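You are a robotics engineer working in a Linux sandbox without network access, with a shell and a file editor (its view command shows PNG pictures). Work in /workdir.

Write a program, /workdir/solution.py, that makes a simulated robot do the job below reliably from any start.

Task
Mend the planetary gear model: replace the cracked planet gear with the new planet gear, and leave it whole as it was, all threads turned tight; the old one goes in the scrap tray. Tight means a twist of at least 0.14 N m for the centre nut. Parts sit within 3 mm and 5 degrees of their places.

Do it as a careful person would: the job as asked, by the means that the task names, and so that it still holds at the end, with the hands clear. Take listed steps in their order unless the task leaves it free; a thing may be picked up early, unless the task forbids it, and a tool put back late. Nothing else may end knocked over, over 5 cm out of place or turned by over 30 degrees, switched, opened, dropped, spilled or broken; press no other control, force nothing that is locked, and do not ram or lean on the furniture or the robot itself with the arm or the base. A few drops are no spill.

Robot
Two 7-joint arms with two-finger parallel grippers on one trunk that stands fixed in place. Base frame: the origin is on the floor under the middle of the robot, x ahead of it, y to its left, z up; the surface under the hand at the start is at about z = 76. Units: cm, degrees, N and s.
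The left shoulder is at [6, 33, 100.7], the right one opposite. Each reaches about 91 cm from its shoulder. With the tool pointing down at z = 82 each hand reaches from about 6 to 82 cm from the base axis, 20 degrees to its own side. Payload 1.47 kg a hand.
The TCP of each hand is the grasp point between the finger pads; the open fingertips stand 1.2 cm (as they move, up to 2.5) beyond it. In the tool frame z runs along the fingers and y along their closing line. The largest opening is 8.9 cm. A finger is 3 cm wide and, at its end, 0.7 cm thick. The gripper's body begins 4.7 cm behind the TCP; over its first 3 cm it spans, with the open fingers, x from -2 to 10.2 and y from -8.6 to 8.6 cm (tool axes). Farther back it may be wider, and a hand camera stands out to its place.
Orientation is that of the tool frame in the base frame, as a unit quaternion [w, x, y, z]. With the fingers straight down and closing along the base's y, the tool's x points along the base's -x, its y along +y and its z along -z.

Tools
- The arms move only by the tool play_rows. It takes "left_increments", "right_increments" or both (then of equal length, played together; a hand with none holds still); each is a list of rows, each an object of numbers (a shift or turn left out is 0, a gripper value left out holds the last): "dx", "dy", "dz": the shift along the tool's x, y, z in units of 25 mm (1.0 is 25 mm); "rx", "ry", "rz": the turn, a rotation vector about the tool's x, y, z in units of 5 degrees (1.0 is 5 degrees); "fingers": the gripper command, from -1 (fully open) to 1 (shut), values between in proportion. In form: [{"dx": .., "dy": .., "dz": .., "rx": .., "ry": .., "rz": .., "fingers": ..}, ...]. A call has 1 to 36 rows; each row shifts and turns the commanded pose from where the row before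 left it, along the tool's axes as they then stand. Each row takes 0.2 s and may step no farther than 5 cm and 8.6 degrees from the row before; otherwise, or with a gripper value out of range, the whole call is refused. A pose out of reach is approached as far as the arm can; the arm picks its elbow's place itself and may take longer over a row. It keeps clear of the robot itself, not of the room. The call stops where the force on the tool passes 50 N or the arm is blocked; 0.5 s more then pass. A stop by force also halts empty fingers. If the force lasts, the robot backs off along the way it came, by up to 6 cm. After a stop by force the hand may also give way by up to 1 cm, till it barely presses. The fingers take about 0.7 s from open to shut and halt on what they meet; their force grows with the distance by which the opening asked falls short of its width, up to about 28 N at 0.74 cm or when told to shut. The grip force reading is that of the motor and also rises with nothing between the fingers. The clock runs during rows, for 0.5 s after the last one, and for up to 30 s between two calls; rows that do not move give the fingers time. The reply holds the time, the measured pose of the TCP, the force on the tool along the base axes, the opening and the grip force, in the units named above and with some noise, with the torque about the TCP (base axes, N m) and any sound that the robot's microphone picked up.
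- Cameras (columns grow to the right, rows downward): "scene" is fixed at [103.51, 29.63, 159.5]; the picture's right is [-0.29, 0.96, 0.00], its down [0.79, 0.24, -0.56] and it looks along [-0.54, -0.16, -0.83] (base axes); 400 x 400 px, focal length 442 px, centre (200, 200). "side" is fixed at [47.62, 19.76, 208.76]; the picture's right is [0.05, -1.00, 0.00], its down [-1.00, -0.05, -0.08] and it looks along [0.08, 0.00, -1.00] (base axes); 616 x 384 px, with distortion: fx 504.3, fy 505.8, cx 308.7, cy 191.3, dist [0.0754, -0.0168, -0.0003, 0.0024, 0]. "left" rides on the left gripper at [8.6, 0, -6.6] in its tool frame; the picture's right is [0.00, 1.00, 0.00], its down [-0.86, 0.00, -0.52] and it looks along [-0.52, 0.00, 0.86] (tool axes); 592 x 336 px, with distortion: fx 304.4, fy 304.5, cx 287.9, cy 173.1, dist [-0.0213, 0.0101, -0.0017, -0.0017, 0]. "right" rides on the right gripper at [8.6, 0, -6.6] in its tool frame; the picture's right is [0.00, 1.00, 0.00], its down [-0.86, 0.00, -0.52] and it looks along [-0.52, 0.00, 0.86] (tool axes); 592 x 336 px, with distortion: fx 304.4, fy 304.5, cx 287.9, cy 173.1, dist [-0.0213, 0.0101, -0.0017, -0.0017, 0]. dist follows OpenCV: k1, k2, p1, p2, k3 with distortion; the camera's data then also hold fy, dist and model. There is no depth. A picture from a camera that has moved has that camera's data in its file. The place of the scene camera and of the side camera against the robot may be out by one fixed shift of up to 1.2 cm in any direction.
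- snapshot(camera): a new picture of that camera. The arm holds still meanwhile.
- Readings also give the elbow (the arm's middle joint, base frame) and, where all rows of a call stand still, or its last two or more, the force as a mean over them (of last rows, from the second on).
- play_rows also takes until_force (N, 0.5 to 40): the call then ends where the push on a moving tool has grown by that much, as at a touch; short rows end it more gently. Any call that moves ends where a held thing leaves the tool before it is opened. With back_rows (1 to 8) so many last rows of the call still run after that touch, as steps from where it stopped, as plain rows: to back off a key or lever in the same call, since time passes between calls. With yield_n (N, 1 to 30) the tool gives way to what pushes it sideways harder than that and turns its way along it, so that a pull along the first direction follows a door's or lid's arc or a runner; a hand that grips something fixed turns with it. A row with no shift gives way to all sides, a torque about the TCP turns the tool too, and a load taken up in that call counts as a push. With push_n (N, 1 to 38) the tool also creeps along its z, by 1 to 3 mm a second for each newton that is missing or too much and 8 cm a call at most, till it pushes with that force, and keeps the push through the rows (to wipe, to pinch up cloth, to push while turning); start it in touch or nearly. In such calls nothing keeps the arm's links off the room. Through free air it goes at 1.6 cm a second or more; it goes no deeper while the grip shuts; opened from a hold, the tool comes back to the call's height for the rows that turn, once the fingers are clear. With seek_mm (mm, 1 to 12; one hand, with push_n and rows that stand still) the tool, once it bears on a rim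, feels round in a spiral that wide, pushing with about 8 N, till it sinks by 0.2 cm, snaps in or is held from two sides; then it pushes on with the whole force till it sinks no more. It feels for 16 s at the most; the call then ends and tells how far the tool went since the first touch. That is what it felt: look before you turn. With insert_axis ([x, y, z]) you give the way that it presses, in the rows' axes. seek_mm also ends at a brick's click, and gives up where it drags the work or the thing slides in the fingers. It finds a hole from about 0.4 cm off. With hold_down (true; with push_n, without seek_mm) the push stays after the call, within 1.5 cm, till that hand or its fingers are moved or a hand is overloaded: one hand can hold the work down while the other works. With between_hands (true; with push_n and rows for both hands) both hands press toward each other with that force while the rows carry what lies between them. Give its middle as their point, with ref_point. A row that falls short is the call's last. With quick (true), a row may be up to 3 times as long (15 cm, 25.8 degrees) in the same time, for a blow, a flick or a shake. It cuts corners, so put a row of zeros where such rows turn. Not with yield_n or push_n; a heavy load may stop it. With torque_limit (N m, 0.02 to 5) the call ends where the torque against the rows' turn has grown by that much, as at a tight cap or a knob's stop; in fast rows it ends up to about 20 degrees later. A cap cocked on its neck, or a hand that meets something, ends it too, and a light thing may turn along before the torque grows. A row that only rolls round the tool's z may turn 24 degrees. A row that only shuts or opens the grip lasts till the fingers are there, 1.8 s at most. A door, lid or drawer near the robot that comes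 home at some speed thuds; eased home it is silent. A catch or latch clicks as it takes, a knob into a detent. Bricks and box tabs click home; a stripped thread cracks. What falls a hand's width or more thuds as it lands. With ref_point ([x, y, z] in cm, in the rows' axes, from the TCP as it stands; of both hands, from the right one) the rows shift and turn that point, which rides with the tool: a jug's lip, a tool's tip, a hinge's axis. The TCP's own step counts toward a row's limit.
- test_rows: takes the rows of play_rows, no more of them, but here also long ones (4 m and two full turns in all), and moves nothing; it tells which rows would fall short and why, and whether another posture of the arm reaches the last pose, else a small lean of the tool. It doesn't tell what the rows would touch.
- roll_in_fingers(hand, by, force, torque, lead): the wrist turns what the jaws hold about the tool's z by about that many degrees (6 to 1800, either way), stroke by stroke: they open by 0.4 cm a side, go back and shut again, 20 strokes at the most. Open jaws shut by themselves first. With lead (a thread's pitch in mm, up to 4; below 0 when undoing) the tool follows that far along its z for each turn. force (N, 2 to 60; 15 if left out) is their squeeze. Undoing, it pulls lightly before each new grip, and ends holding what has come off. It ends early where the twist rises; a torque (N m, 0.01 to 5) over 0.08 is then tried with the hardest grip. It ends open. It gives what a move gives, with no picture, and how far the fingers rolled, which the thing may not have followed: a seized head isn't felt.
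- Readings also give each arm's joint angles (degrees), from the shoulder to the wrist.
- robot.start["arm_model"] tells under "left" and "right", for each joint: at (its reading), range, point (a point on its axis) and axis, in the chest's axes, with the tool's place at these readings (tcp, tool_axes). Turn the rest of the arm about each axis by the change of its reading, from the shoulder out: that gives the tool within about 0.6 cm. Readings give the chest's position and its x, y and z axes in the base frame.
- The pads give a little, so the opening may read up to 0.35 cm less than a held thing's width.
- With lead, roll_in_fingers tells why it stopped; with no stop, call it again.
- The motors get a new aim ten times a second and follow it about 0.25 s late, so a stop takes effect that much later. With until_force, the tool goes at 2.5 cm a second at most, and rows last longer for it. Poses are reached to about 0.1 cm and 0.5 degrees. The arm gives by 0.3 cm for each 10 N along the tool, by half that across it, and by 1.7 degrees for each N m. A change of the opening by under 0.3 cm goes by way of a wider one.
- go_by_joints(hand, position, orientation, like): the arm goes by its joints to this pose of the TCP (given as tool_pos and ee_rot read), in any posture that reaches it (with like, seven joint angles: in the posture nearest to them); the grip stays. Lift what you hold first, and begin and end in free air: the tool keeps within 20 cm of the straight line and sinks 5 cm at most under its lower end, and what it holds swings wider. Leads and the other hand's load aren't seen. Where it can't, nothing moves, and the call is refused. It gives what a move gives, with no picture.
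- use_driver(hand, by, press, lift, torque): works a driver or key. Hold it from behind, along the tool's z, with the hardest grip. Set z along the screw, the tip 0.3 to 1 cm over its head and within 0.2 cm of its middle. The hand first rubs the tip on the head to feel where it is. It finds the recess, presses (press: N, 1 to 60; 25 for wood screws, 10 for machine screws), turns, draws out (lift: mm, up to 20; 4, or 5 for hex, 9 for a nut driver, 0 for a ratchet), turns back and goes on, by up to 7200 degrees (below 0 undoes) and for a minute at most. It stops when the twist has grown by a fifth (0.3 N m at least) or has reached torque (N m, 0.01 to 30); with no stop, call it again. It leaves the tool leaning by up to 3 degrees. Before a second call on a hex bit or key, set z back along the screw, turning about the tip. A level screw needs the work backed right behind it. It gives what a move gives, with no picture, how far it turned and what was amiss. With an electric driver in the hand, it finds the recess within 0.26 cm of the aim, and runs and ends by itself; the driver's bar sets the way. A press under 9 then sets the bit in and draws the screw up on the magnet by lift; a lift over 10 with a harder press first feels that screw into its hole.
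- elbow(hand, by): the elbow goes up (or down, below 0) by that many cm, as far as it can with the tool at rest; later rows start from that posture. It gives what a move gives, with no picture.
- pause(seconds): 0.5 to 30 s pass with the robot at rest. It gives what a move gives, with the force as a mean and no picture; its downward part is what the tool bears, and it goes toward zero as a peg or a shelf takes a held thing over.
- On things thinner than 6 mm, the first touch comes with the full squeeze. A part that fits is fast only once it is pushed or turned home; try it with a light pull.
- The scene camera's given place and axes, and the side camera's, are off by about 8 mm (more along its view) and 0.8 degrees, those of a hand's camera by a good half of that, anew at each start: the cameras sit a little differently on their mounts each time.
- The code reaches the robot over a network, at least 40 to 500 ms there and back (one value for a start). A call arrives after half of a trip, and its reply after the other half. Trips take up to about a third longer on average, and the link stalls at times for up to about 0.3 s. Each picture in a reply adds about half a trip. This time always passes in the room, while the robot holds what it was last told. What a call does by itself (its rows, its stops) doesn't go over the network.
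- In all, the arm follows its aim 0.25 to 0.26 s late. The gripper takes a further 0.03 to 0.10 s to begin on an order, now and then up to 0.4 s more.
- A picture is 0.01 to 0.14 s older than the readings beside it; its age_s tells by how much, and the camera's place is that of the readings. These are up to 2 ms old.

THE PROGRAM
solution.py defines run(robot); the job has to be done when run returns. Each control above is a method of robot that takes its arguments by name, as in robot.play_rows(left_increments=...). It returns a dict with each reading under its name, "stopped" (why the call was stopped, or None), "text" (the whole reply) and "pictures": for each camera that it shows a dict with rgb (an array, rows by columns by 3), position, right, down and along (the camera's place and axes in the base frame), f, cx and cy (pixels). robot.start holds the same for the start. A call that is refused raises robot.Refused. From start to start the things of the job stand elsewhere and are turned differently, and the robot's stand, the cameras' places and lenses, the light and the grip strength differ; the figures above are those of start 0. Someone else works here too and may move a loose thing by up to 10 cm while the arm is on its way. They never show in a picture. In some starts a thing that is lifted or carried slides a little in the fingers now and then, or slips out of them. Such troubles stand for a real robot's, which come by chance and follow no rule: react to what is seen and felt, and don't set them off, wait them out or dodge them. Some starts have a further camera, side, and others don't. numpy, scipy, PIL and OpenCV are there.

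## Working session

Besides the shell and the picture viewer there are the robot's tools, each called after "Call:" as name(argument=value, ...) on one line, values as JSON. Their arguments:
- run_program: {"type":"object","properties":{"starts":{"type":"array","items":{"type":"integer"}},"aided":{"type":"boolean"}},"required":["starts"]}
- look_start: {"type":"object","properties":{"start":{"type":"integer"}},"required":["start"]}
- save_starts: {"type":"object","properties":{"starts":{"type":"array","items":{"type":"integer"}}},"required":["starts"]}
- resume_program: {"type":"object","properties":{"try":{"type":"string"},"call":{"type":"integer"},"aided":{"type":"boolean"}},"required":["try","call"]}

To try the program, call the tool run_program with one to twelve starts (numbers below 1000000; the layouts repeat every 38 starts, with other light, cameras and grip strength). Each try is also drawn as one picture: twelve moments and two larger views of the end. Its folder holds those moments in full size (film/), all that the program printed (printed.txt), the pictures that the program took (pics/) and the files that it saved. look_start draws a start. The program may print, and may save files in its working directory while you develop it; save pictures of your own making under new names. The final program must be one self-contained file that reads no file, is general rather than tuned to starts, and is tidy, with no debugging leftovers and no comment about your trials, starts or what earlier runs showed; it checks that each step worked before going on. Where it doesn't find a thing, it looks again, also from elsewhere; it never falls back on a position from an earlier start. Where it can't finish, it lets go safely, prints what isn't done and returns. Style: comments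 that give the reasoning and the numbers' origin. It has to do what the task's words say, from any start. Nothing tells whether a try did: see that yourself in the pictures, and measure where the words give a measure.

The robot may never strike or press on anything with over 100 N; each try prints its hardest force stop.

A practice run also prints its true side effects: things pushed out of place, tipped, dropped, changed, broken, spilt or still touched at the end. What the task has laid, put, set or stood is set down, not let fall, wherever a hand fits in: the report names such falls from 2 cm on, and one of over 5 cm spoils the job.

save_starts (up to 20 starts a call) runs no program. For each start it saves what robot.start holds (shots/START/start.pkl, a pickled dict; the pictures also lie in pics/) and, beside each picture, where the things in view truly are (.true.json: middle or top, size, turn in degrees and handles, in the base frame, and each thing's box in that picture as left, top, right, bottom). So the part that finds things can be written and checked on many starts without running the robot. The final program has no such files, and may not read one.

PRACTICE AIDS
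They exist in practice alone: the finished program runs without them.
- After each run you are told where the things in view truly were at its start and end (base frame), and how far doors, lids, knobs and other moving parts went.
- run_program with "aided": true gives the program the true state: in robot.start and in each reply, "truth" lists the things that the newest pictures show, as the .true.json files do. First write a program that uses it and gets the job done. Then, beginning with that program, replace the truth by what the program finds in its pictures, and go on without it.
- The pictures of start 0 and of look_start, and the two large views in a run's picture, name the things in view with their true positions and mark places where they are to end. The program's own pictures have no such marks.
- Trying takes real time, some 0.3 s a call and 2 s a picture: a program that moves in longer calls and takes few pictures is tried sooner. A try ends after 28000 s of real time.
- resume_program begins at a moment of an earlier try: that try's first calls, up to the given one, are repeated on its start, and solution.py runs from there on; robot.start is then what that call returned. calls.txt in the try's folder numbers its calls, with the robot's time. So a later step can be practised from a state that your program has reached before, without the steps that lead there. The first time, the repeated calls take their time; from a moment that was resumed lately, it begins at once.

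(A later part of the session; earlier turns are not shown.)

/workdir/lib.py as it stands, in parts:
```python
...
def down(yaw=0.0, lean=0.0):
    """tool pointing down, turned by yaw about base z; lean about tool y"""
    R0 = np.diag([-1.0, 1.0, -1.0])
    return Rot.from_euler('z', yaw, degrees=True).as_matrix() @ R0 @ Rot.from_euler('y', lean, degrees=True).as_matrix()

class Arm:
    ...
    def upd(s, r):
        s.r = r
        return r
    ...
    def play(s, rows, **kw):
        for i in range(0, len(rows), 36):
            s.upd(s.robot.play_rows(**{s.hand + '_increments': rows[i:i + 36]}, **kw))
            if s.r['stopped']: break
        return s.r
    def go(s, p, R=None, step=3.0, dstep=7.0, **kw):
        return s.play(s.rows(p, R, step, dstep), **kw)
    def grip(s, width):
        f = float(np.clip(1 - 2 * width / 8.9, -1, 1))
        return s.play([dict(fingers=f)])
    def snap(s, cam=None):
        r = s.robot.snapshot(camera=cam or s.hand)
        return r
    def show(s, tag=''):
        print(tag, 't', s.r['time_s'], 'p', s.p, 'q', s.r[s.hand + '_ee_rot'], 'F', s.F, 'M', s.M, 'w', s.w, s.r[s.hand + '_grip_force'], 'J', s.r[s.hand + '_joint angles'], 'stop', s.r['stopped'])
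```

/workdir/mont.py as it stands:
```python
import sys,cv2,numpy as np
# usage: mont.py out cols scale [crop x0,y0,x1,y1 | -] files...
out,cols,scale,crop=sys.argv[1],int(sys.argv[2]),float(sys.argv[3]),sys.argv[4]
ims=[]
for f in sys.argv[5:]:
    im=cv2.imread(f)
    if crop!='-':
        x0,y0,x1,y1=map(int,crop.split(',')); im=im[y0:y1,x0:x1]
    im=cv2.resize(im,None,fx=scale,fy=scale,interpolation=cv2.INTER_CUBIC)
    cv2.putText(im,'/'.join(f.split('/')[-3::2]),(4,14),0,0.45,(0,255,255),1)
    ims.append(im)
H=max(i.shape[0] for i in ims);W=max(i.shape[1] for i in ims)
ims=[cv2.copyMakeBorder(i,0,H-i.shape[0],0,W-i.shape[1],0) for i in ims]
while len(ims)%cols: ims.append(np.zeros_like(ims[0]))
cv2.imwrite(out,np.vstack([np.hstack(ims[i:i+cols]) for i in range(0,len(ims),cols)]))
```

Call:
run_program(starts=[11], aided=true)

```text
start 11: the program ran to its end; ended at 75 s after 63 calls; force stops 0; side effects: none; picture: runs/004_start11/film.png
truly, at the start (base frame, cm): planet carrier middle [56.8, 16.0, 80.3], turned -90.0 degrees; sun gear middle [56.8, 16.0, 81.3], turned -90.0 degrees; planet gear middle [59.6, 0.2, 77.2], turned 79.0 degrees; planet gear middle [59.7, 17.7, 80.0], turned -42.0 degrees; planet gear middle [53.9, 17.7, 80.1], turned 174.0 degrees; three-armed spider middle [56.8, 15.1, 81.7], turned -90.0 degrees; sun crank middle [58.8, 14.8, 84.2], turned -30.0 degrees; crank collar middle [56.8, 16.0, 84.3], turned -90.0 degrees; centre nut middle [56.8, 16.0, 85.6], turned -90.0 degrees; cracked planet gear middle [56.8, 12.6, 80.0], turned 102.0 degrees; scrap tray top [63.4, 37.3, 76.4], turned -72.0 degrees; dust cloth middle [46.2, -30.2, 76.1]; planetary gear board middle [56.0, 16.0, 81.0], turned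 -90.0 degrees
truly, at the end (base frame, cm): planet carrier middle [56.8, 16.0, 80.3], turned -90.0 degrees; sun gear middle [56.8, 16.0, 81.3], turned -90.0 degrees; planet gear middle [59.6, 0.2, 77.2], turned 79.0 degrees; planet gear middle [59.7, 17.7, 80.0], turned -42.0 degrees; planet gear middle [53.9, 17.7, 80.1], turned 174.0 degrees; three-armed spider middle [56.8, 15.1, 81.7], turned -90.0 degrees; sun crank middle [58.8, 14.8, 84.2], turned -30.0 degrees; crank collar middle [56.8, 16.0, 84.3], turned -90.0 degrees; centre nut middle [56.8, 16.0, 85.6], turned -90.0 degrees; cracked planet gear middle [56.8, 12.6, 80.0], turned 102.0 degrees; scrap tray top [63.4, 37.3, 76.4], turned -72.0 degrees; scrap tray middle [63.4, 37.3, 77.5], turned -72.0 degrees; planetary gear board middle [56.0, 16.0, 81.0], turned -90.0 degrees; dust cloth middle [46.2, -30.2, 76.1]
0.708, -0.707, 0.0] F [-0.1  0.3  0.5] M [-0.01 -0.01 -0.03] w 2.99 0.1 J [36.8, 6.8, -35.9, 145.4, 8.3, 29.4, -96.0] stop stopped in row 14 (left hand): the force on the tool changed by as much as was asked; the commanded pose now lies on the row's line, as far along as the tool got
pause t 53.2 p [44.95 32.98 78.51] q [0.002, 0.708, -0.707, 0.0] F [-0.7  0.   0.6] M [ 0.02  0.   -0.03] w 2.99 0.1 J [36.8, 6.7, -35.8, 145.4, 8.4, 29.4, -96.1] stop None
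grip 2.2 t 56.1 p [44.99 33.02 80.  ] q [0.001, -0.706, 0.708, 0.0] F [-0.6  0.7  0.4] M [ 0.01  0.01 -0.01] w 2.17 0.1 J [37.2, 3.6, -36.8, 145.3, 3.9, 31.7, -93.0] stop None
touch t 59.1 p [45.06 33.03 78.52] q [0.001, -0.706, 0.708, 0.0] F [0.4 0.  0. ] M [-0.01 -0.03  0.  ] w 2.17 0.1 J [36.4, 6.8, -35.5, 145.4, 7.9, 29.2, -95.9] stop stopped in row 12 (left hand): the force on the tool changed by as much as was asked; the commanded pose now lies on the row's line, as far along as the tool got
pause t 60.2 p [45.06 33.03 78.52] q [0.001, -0.706, 0.708, 0.0] F [0.1 0.2 0.4] M [ 0.03 -0.01 -0.01] w 2.17 0.0 J [36.4, 6.7, -35.5, 145.4, 7.8, 29.2, -95.9] stop None
grip 1.5 t 63.0 p [45.01 32.91 79.98] q [0.002, 0.709, -0.705, 0.0] F [-0.2  0.5  0.2] M [-0.04  0.03  0.02] w 1.48 0.1 J [36.7, 3.9, -36.3, 145.0, 4.7, 32.2, -93.2] stop None
touch t 66.1 p [45.05 33.07 78.52] q [-0.001, 0.709, -0.705, -0.001] F [-0.4 -0.6  0. ] M [-0.01  0.01 -0.02] w 1.48 0.0 J [36.1, 6.7, -35.3, 145.4, 7.7, 29.3, -95.4] stop stopped in row 12 (left hand): the force on the tool changed by as much as was asked; the commanded pose now lies on the row's line, as far along as the tool got
pause t 67.2 p [44.96 32.99 78.52] q [-0.001, 0.709, -0.705, -0.001] F [ 0.  -0.2 -0.6] M [0.02 0.01 0.01] w 1.48 0.0 J [36.2, 6.6, -35.3, 145.5, 7.6, 29.2, -95.2] stop None
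grip 0 t 70.0 p [45.02 32.9  79.99] q [-0.003, -0.706, 0.708, 0.001] F [-0.1  0.   0.1] M [ 0.01  0.01 -0.01] w 0.0 23.2 J [36.3, 4.0, -35.8, 144.8, 4.8, 32.4, -93.7] stop None
touch t 73.1 p [45.05 32.96 78.46] q [-0.001, 0.709, -0.705, -0.001] F [-0.4  0.3  0.2] M [-0.02  0.03 -0.01] w 0.0 22.7 J [35.8, 6.9, -34.8, 145.4, 7.8, 29.2, -95.4] stop stopped in row 12 (left hand): the force on the tool changed by as much as was asked; the commanded pose now lies on the row's line, as far along as the tool got
pause t 74.2 p [45.04 32.97 78.46] q [-0.001, 0.709, -0.705, -0.001] F [0.1 0.6 0.1] M [ 0.01 -0.01  0.02] w 0.0 22.6 J [35.8, 6.9, -34.8, 145.4, 7.8, 29.2, -95.3] stop None
```

```bash
cd /workdir; cut -c1-150 runs/004_start11/printed.txt | sed 's/ J \[.*//' | head -60
```

```text
 t 3.2 p [45.01 33.08 85.93] q [0.0, -0.706, 0.708, -0.001] F [ 0.3  0.1 -0.4] M [0.   0.03 0.01] w 8.87 0.0
corr t 4.1 p [44.89 32.95 86.03] q [0.0, -0.706, 0.708, -0.001] F [ 0.1 -0.4 -0.3] M [ 0.    0.03 -0.07] w 8.87 0.0
corr t 4.9 p [45.06 33.03 85.97] q [0.0, 0.709, -0.705, -0.002] F [ 0.6 -0.2 -0.2] M [0.01 0.02 0.  ] w 8.87 0.1
corr t 5.8 p [44.98 33.   86.  ] q [0.0, -0.706, 0.708, -0.001] F [ 0.9  1.2 -0.9] M [ 0.   -0.03 -0.03] w 8.87 0.0
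still t 6.6 p [44.93 33.   85.99] q [0.001, -0.706, 0.708, -0.001] F [-0.6 -0.4 -0.3] M [ 0.03 -0.02  0.01] w 8.87 0.0
still t 7.4 p [44.94 33.   85.99] q [0.001, -0.706, 0.708, -0.001] F [ 0.1 -0.3 -0.4] M [-0.01 -0.02 -0.02] w 8.87 0.0
still t 8.2 p [44.94 33.   85.99] q [0.001, -0.706, 0.708, -0.001] F [ 0.4  0.3 -0.3] M [-0.01 -0.01  0.03] w 8.87 0.1
dx .05 t 9.1 p [45.   32.91 85.99] q [0.001, -0.706, 0.708, -0.001] F [ 0.6 -0.4  0.5] M [ 0.01  0.02 -0.01] w 8.87 0.1
dx .05 t 9.9 p [44.93 32.85 86.  ] q [0.001, -0.706, 0.708, -0.001] F [0.5 0.4 0.2] M [0.03 0.   0.01] w 8.87 0.0
dx .05 t 10.7 p [44.93 32.85 85.99] q [0.001, -0.706, 0.708, -0.001] F [ 0.4  1.  -0.3] M [ 0.   -0.01  0.02] w 8.87 0.0
dx .05 t 11.5 p [44.93 32.85 85.99] q [0.001, -0.706, 0.708, -0.001] F [ 0.6 -0.1 -0.9] M [-0.02 -0.02 -0.01] w 8.87 0.0
dx -.05 t 12.3 p [45.   32.78 86.  ] q [0.001, -0.706, 0.708, -0.001] F [-0.1  0.  -0.2] M [-0.04  0.01 -0.01] w 8.87 0.1
dx -.05 t 13.1 p [45.   32.79 86.  ] q [0.001, -0.706, 0.708, -0.001] F [-0.2  0.5  0.5] M [-0.01  0.02  0.02] w 8.87 0.0
dx -.05 t 13.9 p [45.08 32.86 86.01] q [0.001, -0.706, 0.708, -0.001] F [0.4 0.4 0.6] M [ 0.02 -0.03  0.02] w 8.87 0.1
dx -.05 t 14.8 p [45.08 32.85 86.02] q [0.001, -0.706, 0.708, -0.001] F [-0.1 -0.7 -0.1] M [0.   0.06 0.01] w 8.87 0.1
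grip 8.9 t 16.8 p [44.9  33.16 80.12] q [0.001, 0.709, -0.705, -0.001] F [0.3 0.4 0.6] M [ 0.05  0.01 -0.01] w 8.87 0.0
touch t 21.9 p [45.01 32.85 77.25] q [-0.001, -0.706, 0.708, 0.001] F [-0.8  0.3 -0.7] M [ 0.01 -0.01  0.01] w 8.87 0.0
time_s: 21.9
left_tool_pos: [45.01, 32.85, 77.25]
left_ee_rot: [-0.001, -0.706, 0.708, 0.001]
left_force: [-0.8, 0.3, -0.7]
left_moment: [0.01, -0.01, 0.01]
left_grip_width: 8.87
left_grip_force: 0.0
left_joint angles: [37.8, 9.7, -36.0, 145.3, 12.4, 27.5, -99.1]
left_elbow: [15.38, 29.71, 128.68]
right_tool_pos: [49.35, -8.54, 105.97]
right_ee_rot: [0.0, 0.0, 1.0, 0.0]
right_force: [-0.6, 1.0, 0.1]
right_moment: [0.04, -0.01, -0.02]
right_grip_width: 8.87
right_grip_force: 0.1
right_joint angles: [16.0, 3.7, 14.0, 97.5, -0.9, 78.9, -149.8]
right_elbow: [12.19, -30.06, 129.6]
left joints allow a turn about the tool's z of: [80.0, -310.0]
chest position: [-0.0, -0.0, 100.71]
chest axes: [[1.0, 0.0, 0.0], [0.0, 1.0, 0.0], [0.0, 0.0, 1.0]]
stopped in row 22 (left hand): the force on the tool changed by as much as was asked; the commanded pose now lies on the row's line, as far along as t
pause t 23.0 p [45.01 32.85 77.25] q [-0.001, -0.706, 0.708, 0.001] F [-0.3  0.   0.4] M [ 0.04 -0.05  0.03] w 8.87 0.1
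grip 7 t 25.9 p [45.   33.03 80.03] q [0.001, 0.71, -0.705, -0.001] F [ 0.2 -0.1 -0.1] M [0.   0.02 0.01] w 6.98 0.0
touch t 29.9 p [44.94 32.94 77.88] q [-0.001, -0.707, 0.708, 0.001] F [-0.4  0.   0.3] M [ 0.01 -0.05  0.02] w 6.98 0.0
pause t 31.0 p [44.95 32.94 77.89] q [-0.001, -0.706, 0.708, 0.001] F [-0.4  0.5  1.3] M [ 0.02 -0.03  0.03] w 6.98 0.0
grip 5 t 34.0 p [45.05 33.04 80.01] q [-0.002, 0.709, -0.705, -0.001] F [0.2 0.7 0.6] M [-0.01  0.03  0.06] w 4.99 0.0
touch t 37.6 p [45.1  33.03 78.3 ] q [-0.002, 0.709, -0.705, -0.001] F [ 0.5 -0.3 -0.2] M [-0.03  0.   -0.02] w 4.99 0.1
pause t 38.7 p [45.09 33.03 78.3 ] q [-0.002, 0.709, -0.705, -0.001] F [ 0.5 -0.4  0.7] M [-0.03  0.   -0.01] w 4.99 0.1
grip 4 t 41.7 p [45.01 32.93 80.08] q [-0.001, -0.706, 0.708, 0.001] F [ 0.2 -0.3  0.4] M [ 0.    0.01 -0.02] w 3.99 0.1
touch t 44.9 p [45.02 32.89 78.41] q [-0.001, -0.707, 0.708, 0.001] F [0.  0.6 0.5] M [-0.01 -0.02  0.01] w 3.99 0.0
pause t 46.0 p [45.02 32.89 78.41] q [-0.001, -0.707, 0.708, 0.001] F [0.3 0.9 0.6] M [0.03 0.   0.03] w 3.99 0.0
grip 3 t 48.8 p [44.96 32.98 80.05] q [0.001, 0.71, -0.705, 0.004] F [ 1.1 -0.4 -0.4] M [ 0.   -0.03  0.01] w 2.99 0.1
touch t 52.1 p [44.96 32.99 78.51] q [0.001, 0.708, -0.707, 0.0] F [-0.1  0.3  0.5] M [-0.01 -0.01 -0.03] w 2.99 0.1
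pause t 53.2 p [44.95 32.98 78.51] q [0.002, 0.708, -0.707, 0.0] F [-0.7  0.   0.6] M [ 0.02  0.   -0.03] w 2.99 0.1
grip 2.2 t 56.1 p [44.99 33.02 80.  ] q [0.001, -0.706, 0.708, 0.0] F [-0.6  0.7  0.4] M [ 0.01  0.01 -0.01] w 2.17 0.1
touch t 59.1 p [45.06 33.03 78.52] q [0.001, -0.706, 0.708, 0.0] F [0.4 0.  0. ] M [-0.01 -0.03  0.  ] w 2.17 0.1
pause t 60.2 p [45.06 33.03 78.52] q [0.001, -0.706, 0.708, 0.0] F [0.1 0.2 0.4] M [ 0.03 -0.01 -0.01] w 2.17 0.0
grip 1.5 t 63.0 p [45.01 32.91 79.98] q [0.002, 0.709, -0.705, 0.0] F [-0.2  0.5  0.2] M [-0.04  0.03  0.02] w 1.48 0.1
touch t 66.1 p [45.05 33.07 78.52] q [-0.001, 0.709, -0.705, -0.001] F [-0.4 -0.6  0. ] M [-0.01  0.01 -0.02] w 1.48 0.0
pause t 67.2 p [44.96 32.99 78.52] q [-0.001, 0.709, -0.705, -0.001] F [ 0.  -0.2 -0.6] M [0.02 0.01 0.01] w 1.48 0.0
grip 0 t 70.0 p [45.02 32.9  79.99] q [-0.003, -0.706, 0.708, 0.001] F [-0.1  0.   0.1] M [ 0.01  0.01 -0.01] w 0.0 23.2
touch t 73.1 p [45.05 32.96 78.46] q [-0.001, 0.709, -0.705, -0.001] F [-0.4  0.3  0.2] M [-0.02  0.03 -0.01] w 0.0 22.7
pause t 74.2 p [45.04 32.97 78.46] q [-0.001, 0.709, -0.705, -0.001] F [0.1 0.6 0.1] M [ 0.01 -0.01  0.02] w 0.0 22.6
```

```bash
cd /workdir; cat >> lib.py <<'E'

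def truth(r, names=None):
    for t in r.get('truth', []):
        if names is None or any(n in t['name'] for n in names):
            print('    T', t['name'], t.get('centre', t.get('top')), 'yaw', t.get('yaw'), 'tilt', t.get('tilt'), t.get('foot_top_z'))

def extra(r):
    keys = ('time_s', 'left_', 'right_', 'chest', 'left joints', 'right joints')
    for l in r['text'].split('\n'):
        if not l.startswith(keys): print('    >>', l)
E
sed -i "s/, 'J', s.r\[s.hand + '_joint angles'\], 'stop', s.r\['stopped'\])/, 'yaw', round(float(np.degrees(np.arctan2(-s.R[1,0], -s.R[0,0]))),1)); extra(s.r)/; s/ 'q', s.r\[s.hand + '_ee_rot'\],//" lib.py
cat > body.py <<'E'
def run(robot):
    T = {t['name']: t for t in robot.start['truth']}
    C = np.array(T['planet carrier']['centre'])
    a = Arm(robot, 'left')
    R = down(90)
    a.go([C[0], C[1], 93], R)
    a.grip(4.2)
    a.go([C[0], C[1], 93], R); a.show()
    a.go([C[0], C[1], 87.6], R, step=1, until_force=6); a.show()
    a.snap()
    a.play([dict(fingers=1.0)]); a.show('gripped')
    truth(a.snap(), ['nut'])
    for k in range(8):
        a.upd(robot.roll_in_fingers(hand='left', by=-360, force=30, lead=-1.5)); a.show('roll')
        truth(a.snap(), ['nut', 'crank'])
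        if a.r['left_grip_force'] > 5: break
E
cat lib.py body.py > solution.py
```

```text
(no output)
```

Call:
run_program(starts=[11], aided=true)

```text
start 11: the program ran to its end; ended at 225 s after 21 calls; force stops 0; side effects: planet nut is still touched; picture: runs/005_start11/film.png
truly, at the start (base frame, cm): planet carrier middle [56.8, 16.0, 80.3], turned -90.0 degrees; sun gear middle [56.8, 16.0, 81.3], turned -90.0 degrees; planet gear middle [59.6, 0.2, 77.2], turned 79.0 degrees; planet gear middle [59.7, 17.7, 80.0], turned -42.0 degrees; planet gear middle [53.9, 17.7, 80.1], turned 174.0 degrees; three-armed spider middle [56.8, 15.1, 81.7], turned -90.0 degrees; sun crank middle [58.8, 14.8, 84.2], turned -30.0 degrees; crank collar middle [56.8, 16.0, 84.3], turned -90.0 degrees; centre nut middle [56.8, 16.0, 85.6], turned -90.0 degrees; cracked planet gear middle [56.8, 12.6, 80.0], turned 102.0 degrees; scrap tray top [63.4, 37.3, 76.4], turned -72.0 degrees; dust cloth middle [46.2, -30.2, 76.1]; planetary gear board middle [56.0, 16.0, 81.0], turned -90.0 degrees
truly, at the end (base frame, cm): planet carrier middle [56.5, 16.1, 80.3], turned -89.0 degrees; sun gear middle [56.5, 16.1, 81.3], turned -89.0 degrees; planet gear middle [59.6, 0.2, 77.2], turned 79.0 degrees; planet gear middle [59.4, 17.9, 80.0], turned -41.0 degrees; planet gear middle [53.6, 17.7, 80.1], turned 175.0 degrees; three-armed spider middle [56.5, 15.3, 81.7], turned -89.0 degrees; sun crank middle [58.6, 15.0, 84.2], turned -29.0 degrees; crank collar middle [56.5, 16.1, 84.3], turned -90.0 degrees; centre nut middle [56.6, 16.2, 86.9], turned 148.0 degrees; cracked planet gear middle [56.6, 12.8, 80.0], turned 103.0 degrees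; scrap tray top [63.4, 37.3, 76.4], turned -72.0 degrees; planetary gear board middle [55.7, 16.1, 81.0], turned -89.0 degrees; scrap tray middle [63.4, 37.3, 77.5], turned -72.0 degrees; dust cloth middle [46.2, -30.2, 76.1]; cam model middle [93.8, -2.0, 91.0], turned -90.0 degrees
85.6] yaw -90.0 tilt 0 [84.9, 86.3]
roll t 41.5 p [56.8  15.97 87.68] F [ 0.4  0.  -0.3] M [0.   0.   0.01] w 3.93 0.0 yaw -90.2
    >> fingers rolled: -360.0
    >> strokes: 4
    T sun crank [58.8, 14.9, 84.2] yaw -30.0 tilt 2 [82.4, 86.0]
    T crank collar [56.8, 16.1, 84.3] yaw -90.0 tilt 2 [83.7, 84.8]
    T centre nut [56.8, 16.1, 85.7] yaw -89.0 tilt 0 [85.0, 86.4]
roll t 74.4 p [56.61 16.17 87.79] F [ 0.4 -0.2  0.4] M [-0.03  0.01  0.  ] w 3.93 0.0 yaw -90.1
    >> fingers rolled: -360.0
    >> strokes: 3
    T sun crank [58.6, 15.0, 84.2] yaw -29.0 tilt 3 [82.3, 86.0]
    T crank collar [56.6, 16.1, 84.3] yaw -89.0 tilt 3 [83.7, 84.9]
    T centre nut [56.6, 16.1, 85.9] yaw -90.0 tilt 0 [85.2, 86.6]
roll t 107.7 p [56.59 16.17 87.91] F [ 0.4 -0.2  0.3] M [ 0.02  0.   -0.04] w 3.86 0.1 yaw -93.1
    >> fingers rolled: -360.0
    >> strokes: 3
    T sun crank [58.6, 15.0, 84.2] yaw -29.0 tilt 3 [82.3, 86.1]
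    T crank collar [56.6, 16.1, 84.3] yaw -89.0 tilt 3 [83.7, 84.9]
    T centre nut [56.6, 16.2, 86.0] yaw -93.0 tilt 0 [85.3, 86.7]
roll t 140.4 p [56.58 16.14 88.09] F [-0.2  0.1  0.2] M [ 0.02 -0.01  0.02] w 3.86 0.1 yaw -93.2
    >> fingers rolled: -360.0
    >> strokes: 3
    T sun crank [58.7, 15.0, 84.2] yaw -29.0 tilt 4 [82.2, 86.1]
    T crank collar [56.6, 16.2, 84.3] yaw -90.0 tilt 4 [83.7, 84.9]
    T centre nut [56.6, 16.2, 86.1] yaw -93.0 tilt 0 [85.4, 86.8]
roll t 173.8 p [56.57 16.19 88.27] F [-0.5  0.7  0.1] M [ 0.   -0.03  0.  ] w 3.86 0.0 yaw -93.3
    >> fingers rolled: -360.0
    >> strokes: 3
    T sun crank [58.7, 15.0, 84.2] yaw -29.0 tilt 4 [82.2, 86.1]
    T crank collar [56.6, 16.2, 84.3] yaw -89.0 tilt 4 [83.7, 84.9]
    T centre nut [56.6, 16.2, 86.2] yaw -93.0 tilt 0 [85.5, 86.9]
roll t 207.0 p [56.5  16.15 88.42] F [ 0.2 -0.1  0. ] M [-0.02 -0.03  0.01] w 3.93 0.1 yaw -93.1
    >> fingers rolled: -360.0
    >> strokes: 3
    T sun crank [58.6, 15.0, 84.2] yaw -29.0 tilt 4 [82.2, 86.1]
    T crank collar [56.5, 16.1, 84.3] yaw -90.0 tilt 4 [83.7, 84.9]
    T centre nut [56.5, 16.1, 86.4] yaw -93.0 tilt 0 [85.7, 87.1]
roll t 225.0 p [56.54 16.15 88.93] F [-0.2 -0.6 -0.1] M [-0.05  0.    0.01] w 2.6 28.0 yaw -32.8
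    >> fingers rolled: -240.0
    >> strokes: 2
    >> stopped: it has come off its thread and is still held
    T sun crank [58.6, 15.0, 84.2] yaw -29.0 tilt 4 [82.2, 86.1]
    T crank collar [56.5, 16.1, 84.3] yaw -90.0 tilt 4 [83.7, 84.9]
    T centre nut [56.5, 16.2, 86.9] yaw 148.0 tilt 1 [86.1, 87.6]
```

```bash
cd /workdir; head -12 runs/005_start11/printed.txt; tail -5 runs/005_start11/calls.txt; cat > body.py <<'E'
def look(a, yaw, elev, dist, target):
    lean = 31.1 - (90 - elev)
    best=None
    for sg in (1,-1):
        R = down(yaw, sg*lean)
        al = R @ np.array([-0.517, 0, 0.856])
        e = abs(np.degrees(np.arcsin(-al[2])) - elev)
        if best is None or e<best[0]: best=(e,R,al)
    e,R,al=best
    cam = np.array(target) - al * dist
    p = cam - R @ np.array([8.6, 0, -6.6])
    a.go(p, R)
    return a.snap()

def goyaw(a, p, yaw):
    y0 = np.degrees(np.arctan2(-a.R[1,0], -a.R[0,0]))
    if y0 < -15: y0 += 360
    if abs(yaw - y0) > 150:
        a.go((a.p + np.array(p)) / 2, down((yaw + y0) / 2))
    a.go(p, down(yaw))

def setdown(a, xy, z, yaw, w):
    goyaw(a, [xy[0], xy[1], a.p[2]], yaw)
    a.go([xy[0], xy[1], z + 1], down(yaw))
    a.snap()
    a.go([xy[0], xy[1], z - 1], down(yaw), step=0.1, until_force=2.5); a.show('down')
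    a.grip(w)
    a.go([xy[0], xy[1], 92], down(yaw))

def run(robot):
    a = Arm(robot, 'left')
    a.upd(robot.pause(seconds=0.5))
    C = np.array([56.5, 16.1])
    a.go(a.p + [0, 0, 3], step=0.5); a.show('lifted')
    a.snap()
    setdown(a, (43, 32), 78.7, 300, 4.5)
    truth(a.snap(), ['nut'])
    # collar
    goyaw(a, [C[0], C[1], 92], 150)
    look(a, 150, 59, 15, [C[0], C[1], 84])
    a.grip(3.6)
    a.go([C[0], C[1], 90], down(150))
    a.go([C[0], C[1], 86.5], down(150), step=0.5, until_force=5); a.show()
    a.play([dict(fingers=1.0)]); a.show('gripped')
    a.snap()
    a.go(a.p + [0, 0, 4], step=0.5); a.show('lifted')
    a.snap()
    setdown(a, (43, 39), 78.6, 150, 4)
    truth(a.snap(), ['collar'])
    goyaw(a, [C[0], C[1], 92], 150)
    look(a, 150, 59, 15, [C[0], C[1], 83])
    look(a, 90, 89, 14, [C[0], C[1], 83])
    a.go([C[0], C[1], 92], down(150))
    a.go([C[0], C[1], 85.2], down(150), step=0.5, until_force=5); a.show()
    a.snap()
E
cat lib.py body.py > solution.py
```

```text
 t 5.3 p [56.81 16.05 93.02] F [-0.1  0.   0.7] M [ 0.02 -0.01 -0.02] w 4.15 0.0 yaw 90.0
 t 8.0 p [56.8  15.9  87.57] F [ 1.1 -0.7  0.3] M [-0.03 -0.03  0.  ] w 4.15 0.1 yaw 90.0
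gripped t 9.2 p [56.8  15.91 87.59] F [0.  0.1 0.8] M [ 0.01 -0.02 -0.03] w 2.56 28.4 yaw 90.0
    T centre nut [56.8, 16.0, 85.6] yaw -90.0 tilt 0 [84.9, 86.3]
roll t 41.5 p [56.8  15.97 87.68] F [ 0.4  0.  -0.3] M [0.   0.   0.01] w 3.93 0.0 yaw -90.2
    >> fingers rolled: -360.0
    >> strokes: 4
    T sun crank [58.8, 14.9, 84.2] yaw -30.0 tilt 2 [82.4, 86.0]
    T crank collar [56.8, 16.1, 84.3] yaw -90.0 tilt 2 [83.7, 84.8]
    T centre nut [56.8, 16.1, 85.7] yaw -89.0 tilt 0 [85.0, 86.4]
roll t 74.4 p [56.61 16.17 87.79] F [ 0.4 -0.2  0.4] M [-0.03  0.01  0.  ] w 3.93 0.0 yaw -90.1
    >> fingers rolled: -360.0
17 173.9 s snapshot
18 207.0 s roll_in_fingers
19 207.1 s snapshot
20 225.0 s roll_in_fingers
21 225.1 s snapshot
```

Call:
resume_program(try="005_start11", call=21, aided=true)

```text
start 11: the program ran to its end; ended at 278 s after 37 calls; force stops 0; side effects: none; picture: runs/006_start11/film.png
truly, at the start (base frame, cm): planet carrier middle [56.8, 16.0, 80.3], turned -90.0 degrees; sun gear middle [56.8, 16.0, 81.3], turned -90.0 degrees; planet gear middle [59.6, 0.2, 77.2], turned 79.0 degrees; planet gear middle [59.7, 17.7, 80.0], turned -42.0 degrees; planet gear middle [53.9, 17.7, 80.1], turned 174.0 degrees; three-armed spider middle [56.8, 15.1, 81.7], turned -90.0 degrees; sun crank middle [58.8, 14.8, 84.2], turned -30.0 degrees; crank collar middle [56.8, 16.0, 84.3], turned -90.0 degrees; centre nut middle [56.8, 16.0, 85.6], turned -90.0 degrees; cracked planet gear middle [56.8, 12.6, 80.0], turned 102.0 degrees; scrap tray top [63.4, 37.3, 76.4], turned -72.0 degrees; dust cloth middle [46.2, -30.2, 76.1]; planetary gear board middle [56.0, 16.0, 81.0], turned -90.0 degrees
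truly, at the end (base frame, cm): planet carrier middle [56.6, 16.0, 80.3], turned -89.0 degrees; sun gear middle [56.7, 16.0, 81.3], turned -90.0 degrees; planet gear middle [59.6, 0.2, 77.2], turned 79.0 degrees; planet gear middle [59.6, 17.7, 80.0], turned -41.0 degrees; planet gear middle [53.7, 17.6, 80.1], turned 175.0 degrees; three-armed spider middle [56.7, 15.1, 81.7], turned -89.0 degrees; sun crank middle [58.7, 14.8, 84.2], turned -30.0 degrees; centre nut middle [42.9, 32.0, 76.7], turned 120.0 degrees; cracked planet gear middle [56.7, 12.6, 80.0], turned 103.0 degrees; scrap tray top [63.4, 37.3, 76.4], turned -72.0 degrees; planetary gear board middle [55.9, 16.0, 81.0], turned -89.0 degrees; scrap tray middle [63.4, 37.3, 77.5], turned -72.0 degrees; dust cloth middle [46.2, -30.2, 76.1]; cam model middle [93.8, -2.0, 91.0], turned -90.0 degrees
lifted t 228.4 p [56.66 16.03 92.01] F [-0.1  0.   0.4] M [ 0.02 -0.01 -0.02] w 2.61 27.8 yaw -12.4
down t 238.2 p [42.93 31.98 78.82] F [-0.3  0.5 -0.9] M [ 0.01  0.01 -0.03] w 2.61 28.1 yaw -59.9
    >> stopped in row 11 (left hand): the force on the tool changed by as much as was asked; the commanded pose now lies on the row's line, as far along as the tool got
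    T centre nut [42.9, 32.0, 76.7] yaw 120.0 tilt 0 [76.0, 77.4]
 t 251.8 p [56.53 16.04 86.28] F [-0.3 -0.6  0. ] M [0.   0.04 0.03] w 3.59 0.1 yaw 149.8
gripped t 253.1 p [56.52 16.06 86.28] F [0.1 0.5 0.8] M [ 0.03  0.02 -0.01] w 2.21 28.3 yaw 149.8
lifted t 255.4 p [56.6  16.08 90.4 ] F [ 0.3 -1.1  0.4] M [-0.01 -0.01  0.  ] w 2.21 28.0 yaw 149.8
down t 262.7 p [42.93 39.02 78.53] F [-0.7 -1.   0.6] M [-0.01  0.02 -0.01] w 2.21 28.0 yaw 149.7
    >> stopped in row 13 (left hand): the force on the tool changed by as much as was asked; the commanded pose now lies on the row's line, as far along as the tool got
    T crank collar [43.1, 38.9, 76.5] yaw -90.0 tilt 0 [76.0, 77.0]
 t 278.1 p [56.62 16.   85.17] F [ 0.7 -0.2 -0.2] M [ 0.01  0.01 -0.01] w 3.95 0.1 yaw 149.6
```

```bash
cd /workdir; ls runs/006_start11/pics/*.png | xargs -n1 basename | tr '\n' ' '; P=runs/006_start11/pics; python3 mont.py pics/m.png 3 1.8 150,0,440,336 $(ls $P/*_left.png | tail -11)
```

```text
030_left.png 033_left.png 037_left.png 042_left.png 046_left.png 052_left.png 054_left.png 057_left.png 062_left.png 065_left.png 067_left.png 070_left.png 
```

View /workdir/pics/m.png

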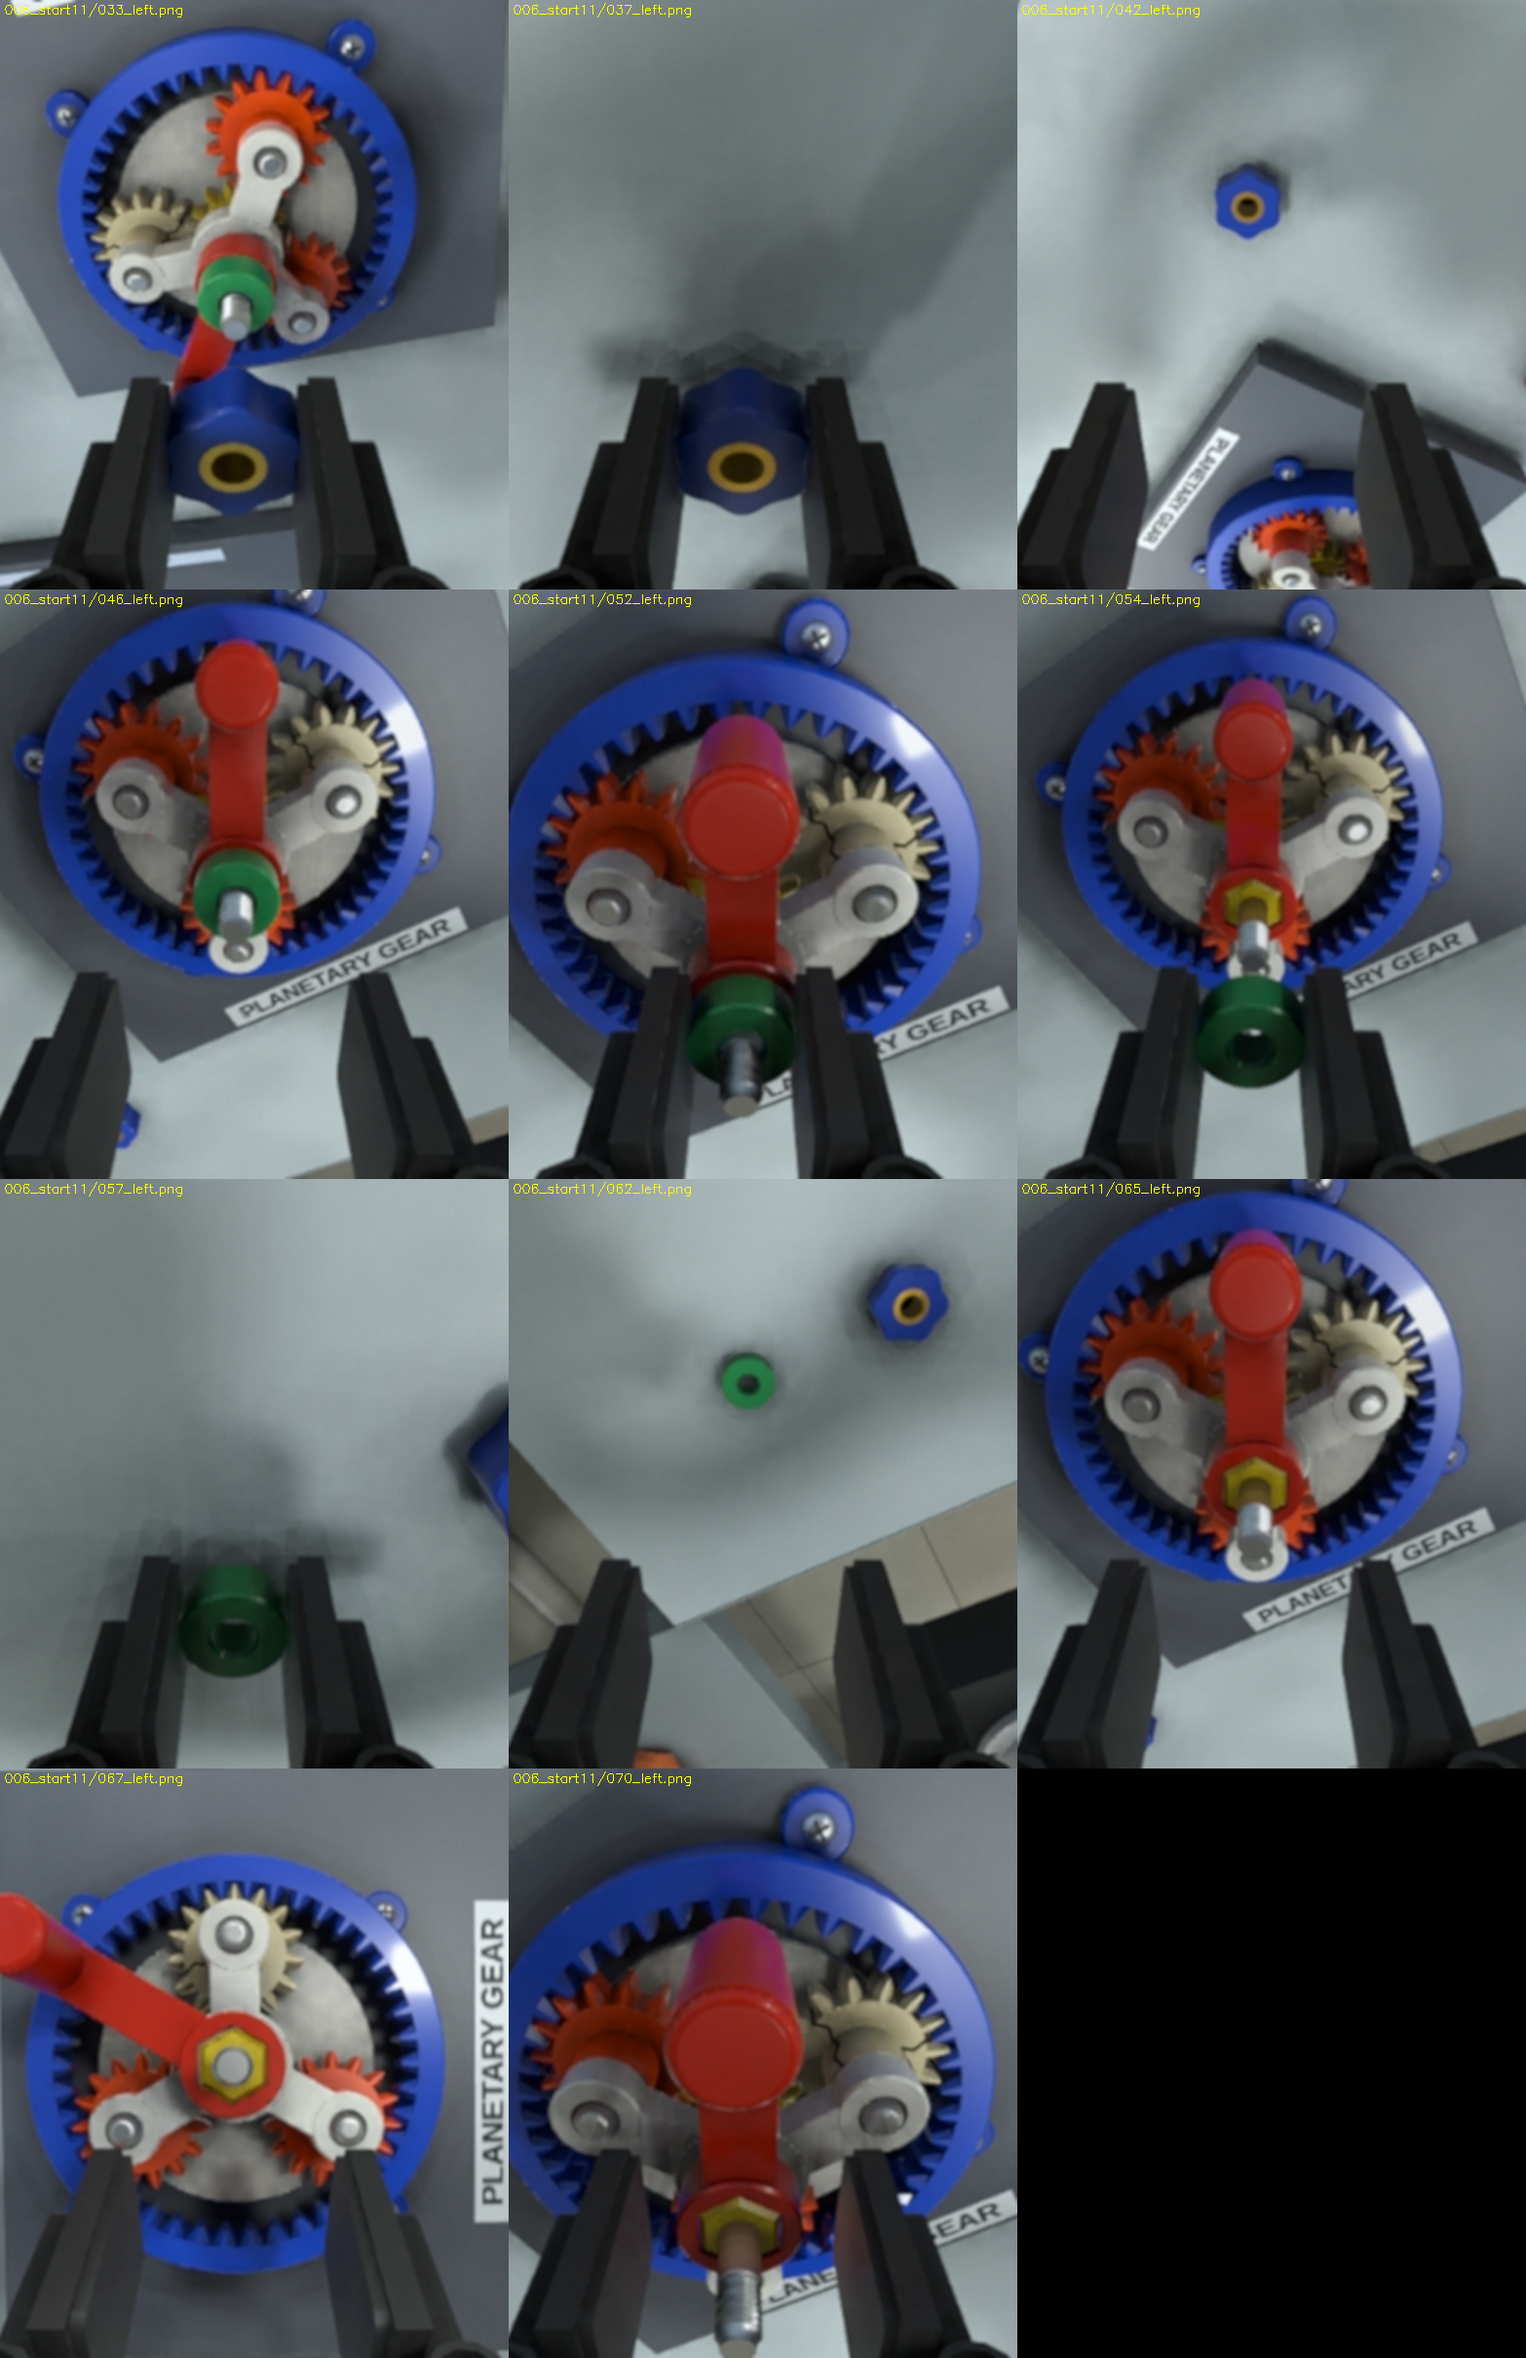

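```bash
cd /workdir; tail -2 runs/006_start11/calls.txt; python3 - <<'E'
s=open('body.py').read()
i=s.index('def run')
open('lib.py','a').write('\n'+s[:i])
E
cat > body.py <<'E'
def run(robot):
    a = Arm(robot, 'left')
    a.upd(robot.pause(seconds=0.5))
    C = np.array([56.65, 16.0])
    a.play([dict(fingers=1.0)]); a.show('gripped')
    a.go(a.p + [0, 0, 5], step=0.5, until_force=6); a.show('lifted')
    a.snap()
    setdown(a, (43, 45), 78.6, 180, 4)
    truth(a.snap(), ['crank','spider','carrier'])
    look(a, 90, 89, 14, [45, 45, 77])
    look(a, 90, 40, 14, [45, 45, 77])
    a.go([45,45,92])
    goyaw(a, [C[0], C[1], 92], 90)
    look(a, 90, 89, 13, [C[0], C[1], 82])
    look(a, 150, 59, 16, [C[0], C[1], 82])
    look(a, 150, 30, 14, [C[0], C[1], 84])
    look(a, 90, 30, 14, [C[0], C[1], 84])
    goyaw(a, [C[0], C[1], 92], 90)
E
cat lib.py body.py > solution.py
```

```text
57 278.1 s play_rows
58 278.2 s snapshot
```

Call:
resume_program(try="006_start11", call=58, aided=true)

```text
start 11: the program ran to its end; ended at 316 s after 26 calls; force stops 0; side effects: none; picture: runs/007_start11/film.png
truly, at the start (base frame, cm): planet carrier middle [56.8, 16.0, 80.3], turned -90.0 degrees; sun gear middle [56.8, 16.0, 81.3], turned -90.0 degrees; planet gear middle [59.6, 0.2, 77.2], turned 79.0 degrees; planet gear middle [59.7, 17.7, 80.0], turned -42.0 degrees; planet gear middle [53.9, 17.7, 80.1], turned 174.0 degrees; three-armed spider middle [56.8, 15.1, 81.7], turned -90.0 degrees; sun crank middle [58.8, 14.8, 84.2], turned -30.0 degrees; crank collar middle [56.8, 16.0, 84.3], turned -90.0 degrees; centre nut middle [56.8, 16.0, 85.6], turned -90.0 degrees; cracked planet gear middle [56.8, 12.6, 80.0], turned 102.0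 degrees; scrap tray top [63.4, 37.3, 76.4], turned -72.0 degrees; dust cloth middle [46.2, -30.2, 76.1]; planetary gear board middle [56.0, 16.0, 81.0], turned -90.0 degrees
truly, at the end (base frame, cm): planet carrier middle [56.6, 16.0, 80.3], turned -89.0 degrees; sun gear middle [56.6, 16.0, 81.3], turned -91.0 degrees; planet gear middle [59.6, 0.2, 77.2], turned 79.0 degrees; planet gear middle [59.6, 17.7, 80.1], turned -41.0 degrees; planet gear middle [53.7, 17.6, 80.1], turned 175.0 degrees; three-armed spider middle [56.6, 15.1, 81.7], turned -89.0 degrees; sun crank middle [45.5, 45.0, 77.7], turned 0.0 degrees; crank collar middle [43.1, 38.9, 76.5], turned -89.0 degrees; centre nut middle [42.9, 32.0, 76.7], turned 120.0 degrees; cracked planet gear middle [56.7, 12.6, 80.0], turned 103.0 degrees; scrap tray top [63.4, 37.3, 76.4], turned -72.0 degrees; planetary gear board middle [55.8, 16.0, 81.0], turned -89.0 degrees; scrap tray middle [63.4, 37.3, 77.5], turned -72.0 degrees; dust cloth middle [46.2, -30.2, 76.1]
gripped t 280.1 p [56.58 15.96 85.2 ] F [0.  0.7 0.4] M [ 0.04 -0.02 -0.02] w 2.44 27.6 yaw 149.6
lifted t 282.7 p [56.56 15.95 90.14] F [-0.8  0.2 -0.8] M [-0.03  0.    0.03] w 2.44 28.0 yaw 149.6
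down t 290.5 p [43.09 44.99 78.65] F [ 0.5 -0.3  0.9] M [ 0.01  0.02 -0.01] w 2.44 28.1 yaw -179.8
    >> stopped in row 13 (left hand): the force on the tool changed by as much as was asked; the commanded pose now lies on the row's line, as far along as the tool got
    T planet carrier [56.6, 16.0, 80.3] yaw -89.0 tilt 0 [78.2, 82.5]
    T three-armed spider [56.6, 15.1, 81.7] yaw -89.0 tilt 0 [81.2, 82.2]
    T sun crank [45.5, 45.0, 77.7] yaw 0.0 tilt 0 [76.0, 79.4]
    T crank collar [43.1, 38.9, 76.5] yaw -89.0 tilt 0 [76.0, 77.0]
```

```bash
cd /workdir; D=$(ls -d runs/* | tail -1); tail -1 $D/calls.txt; P=$D/pics; python3 mont.py pics/m.png 3 1.6 130,0,450,336 $(ls $P/*_left.png | tail -9)
```

```text
84 315.6 s play_rows
```

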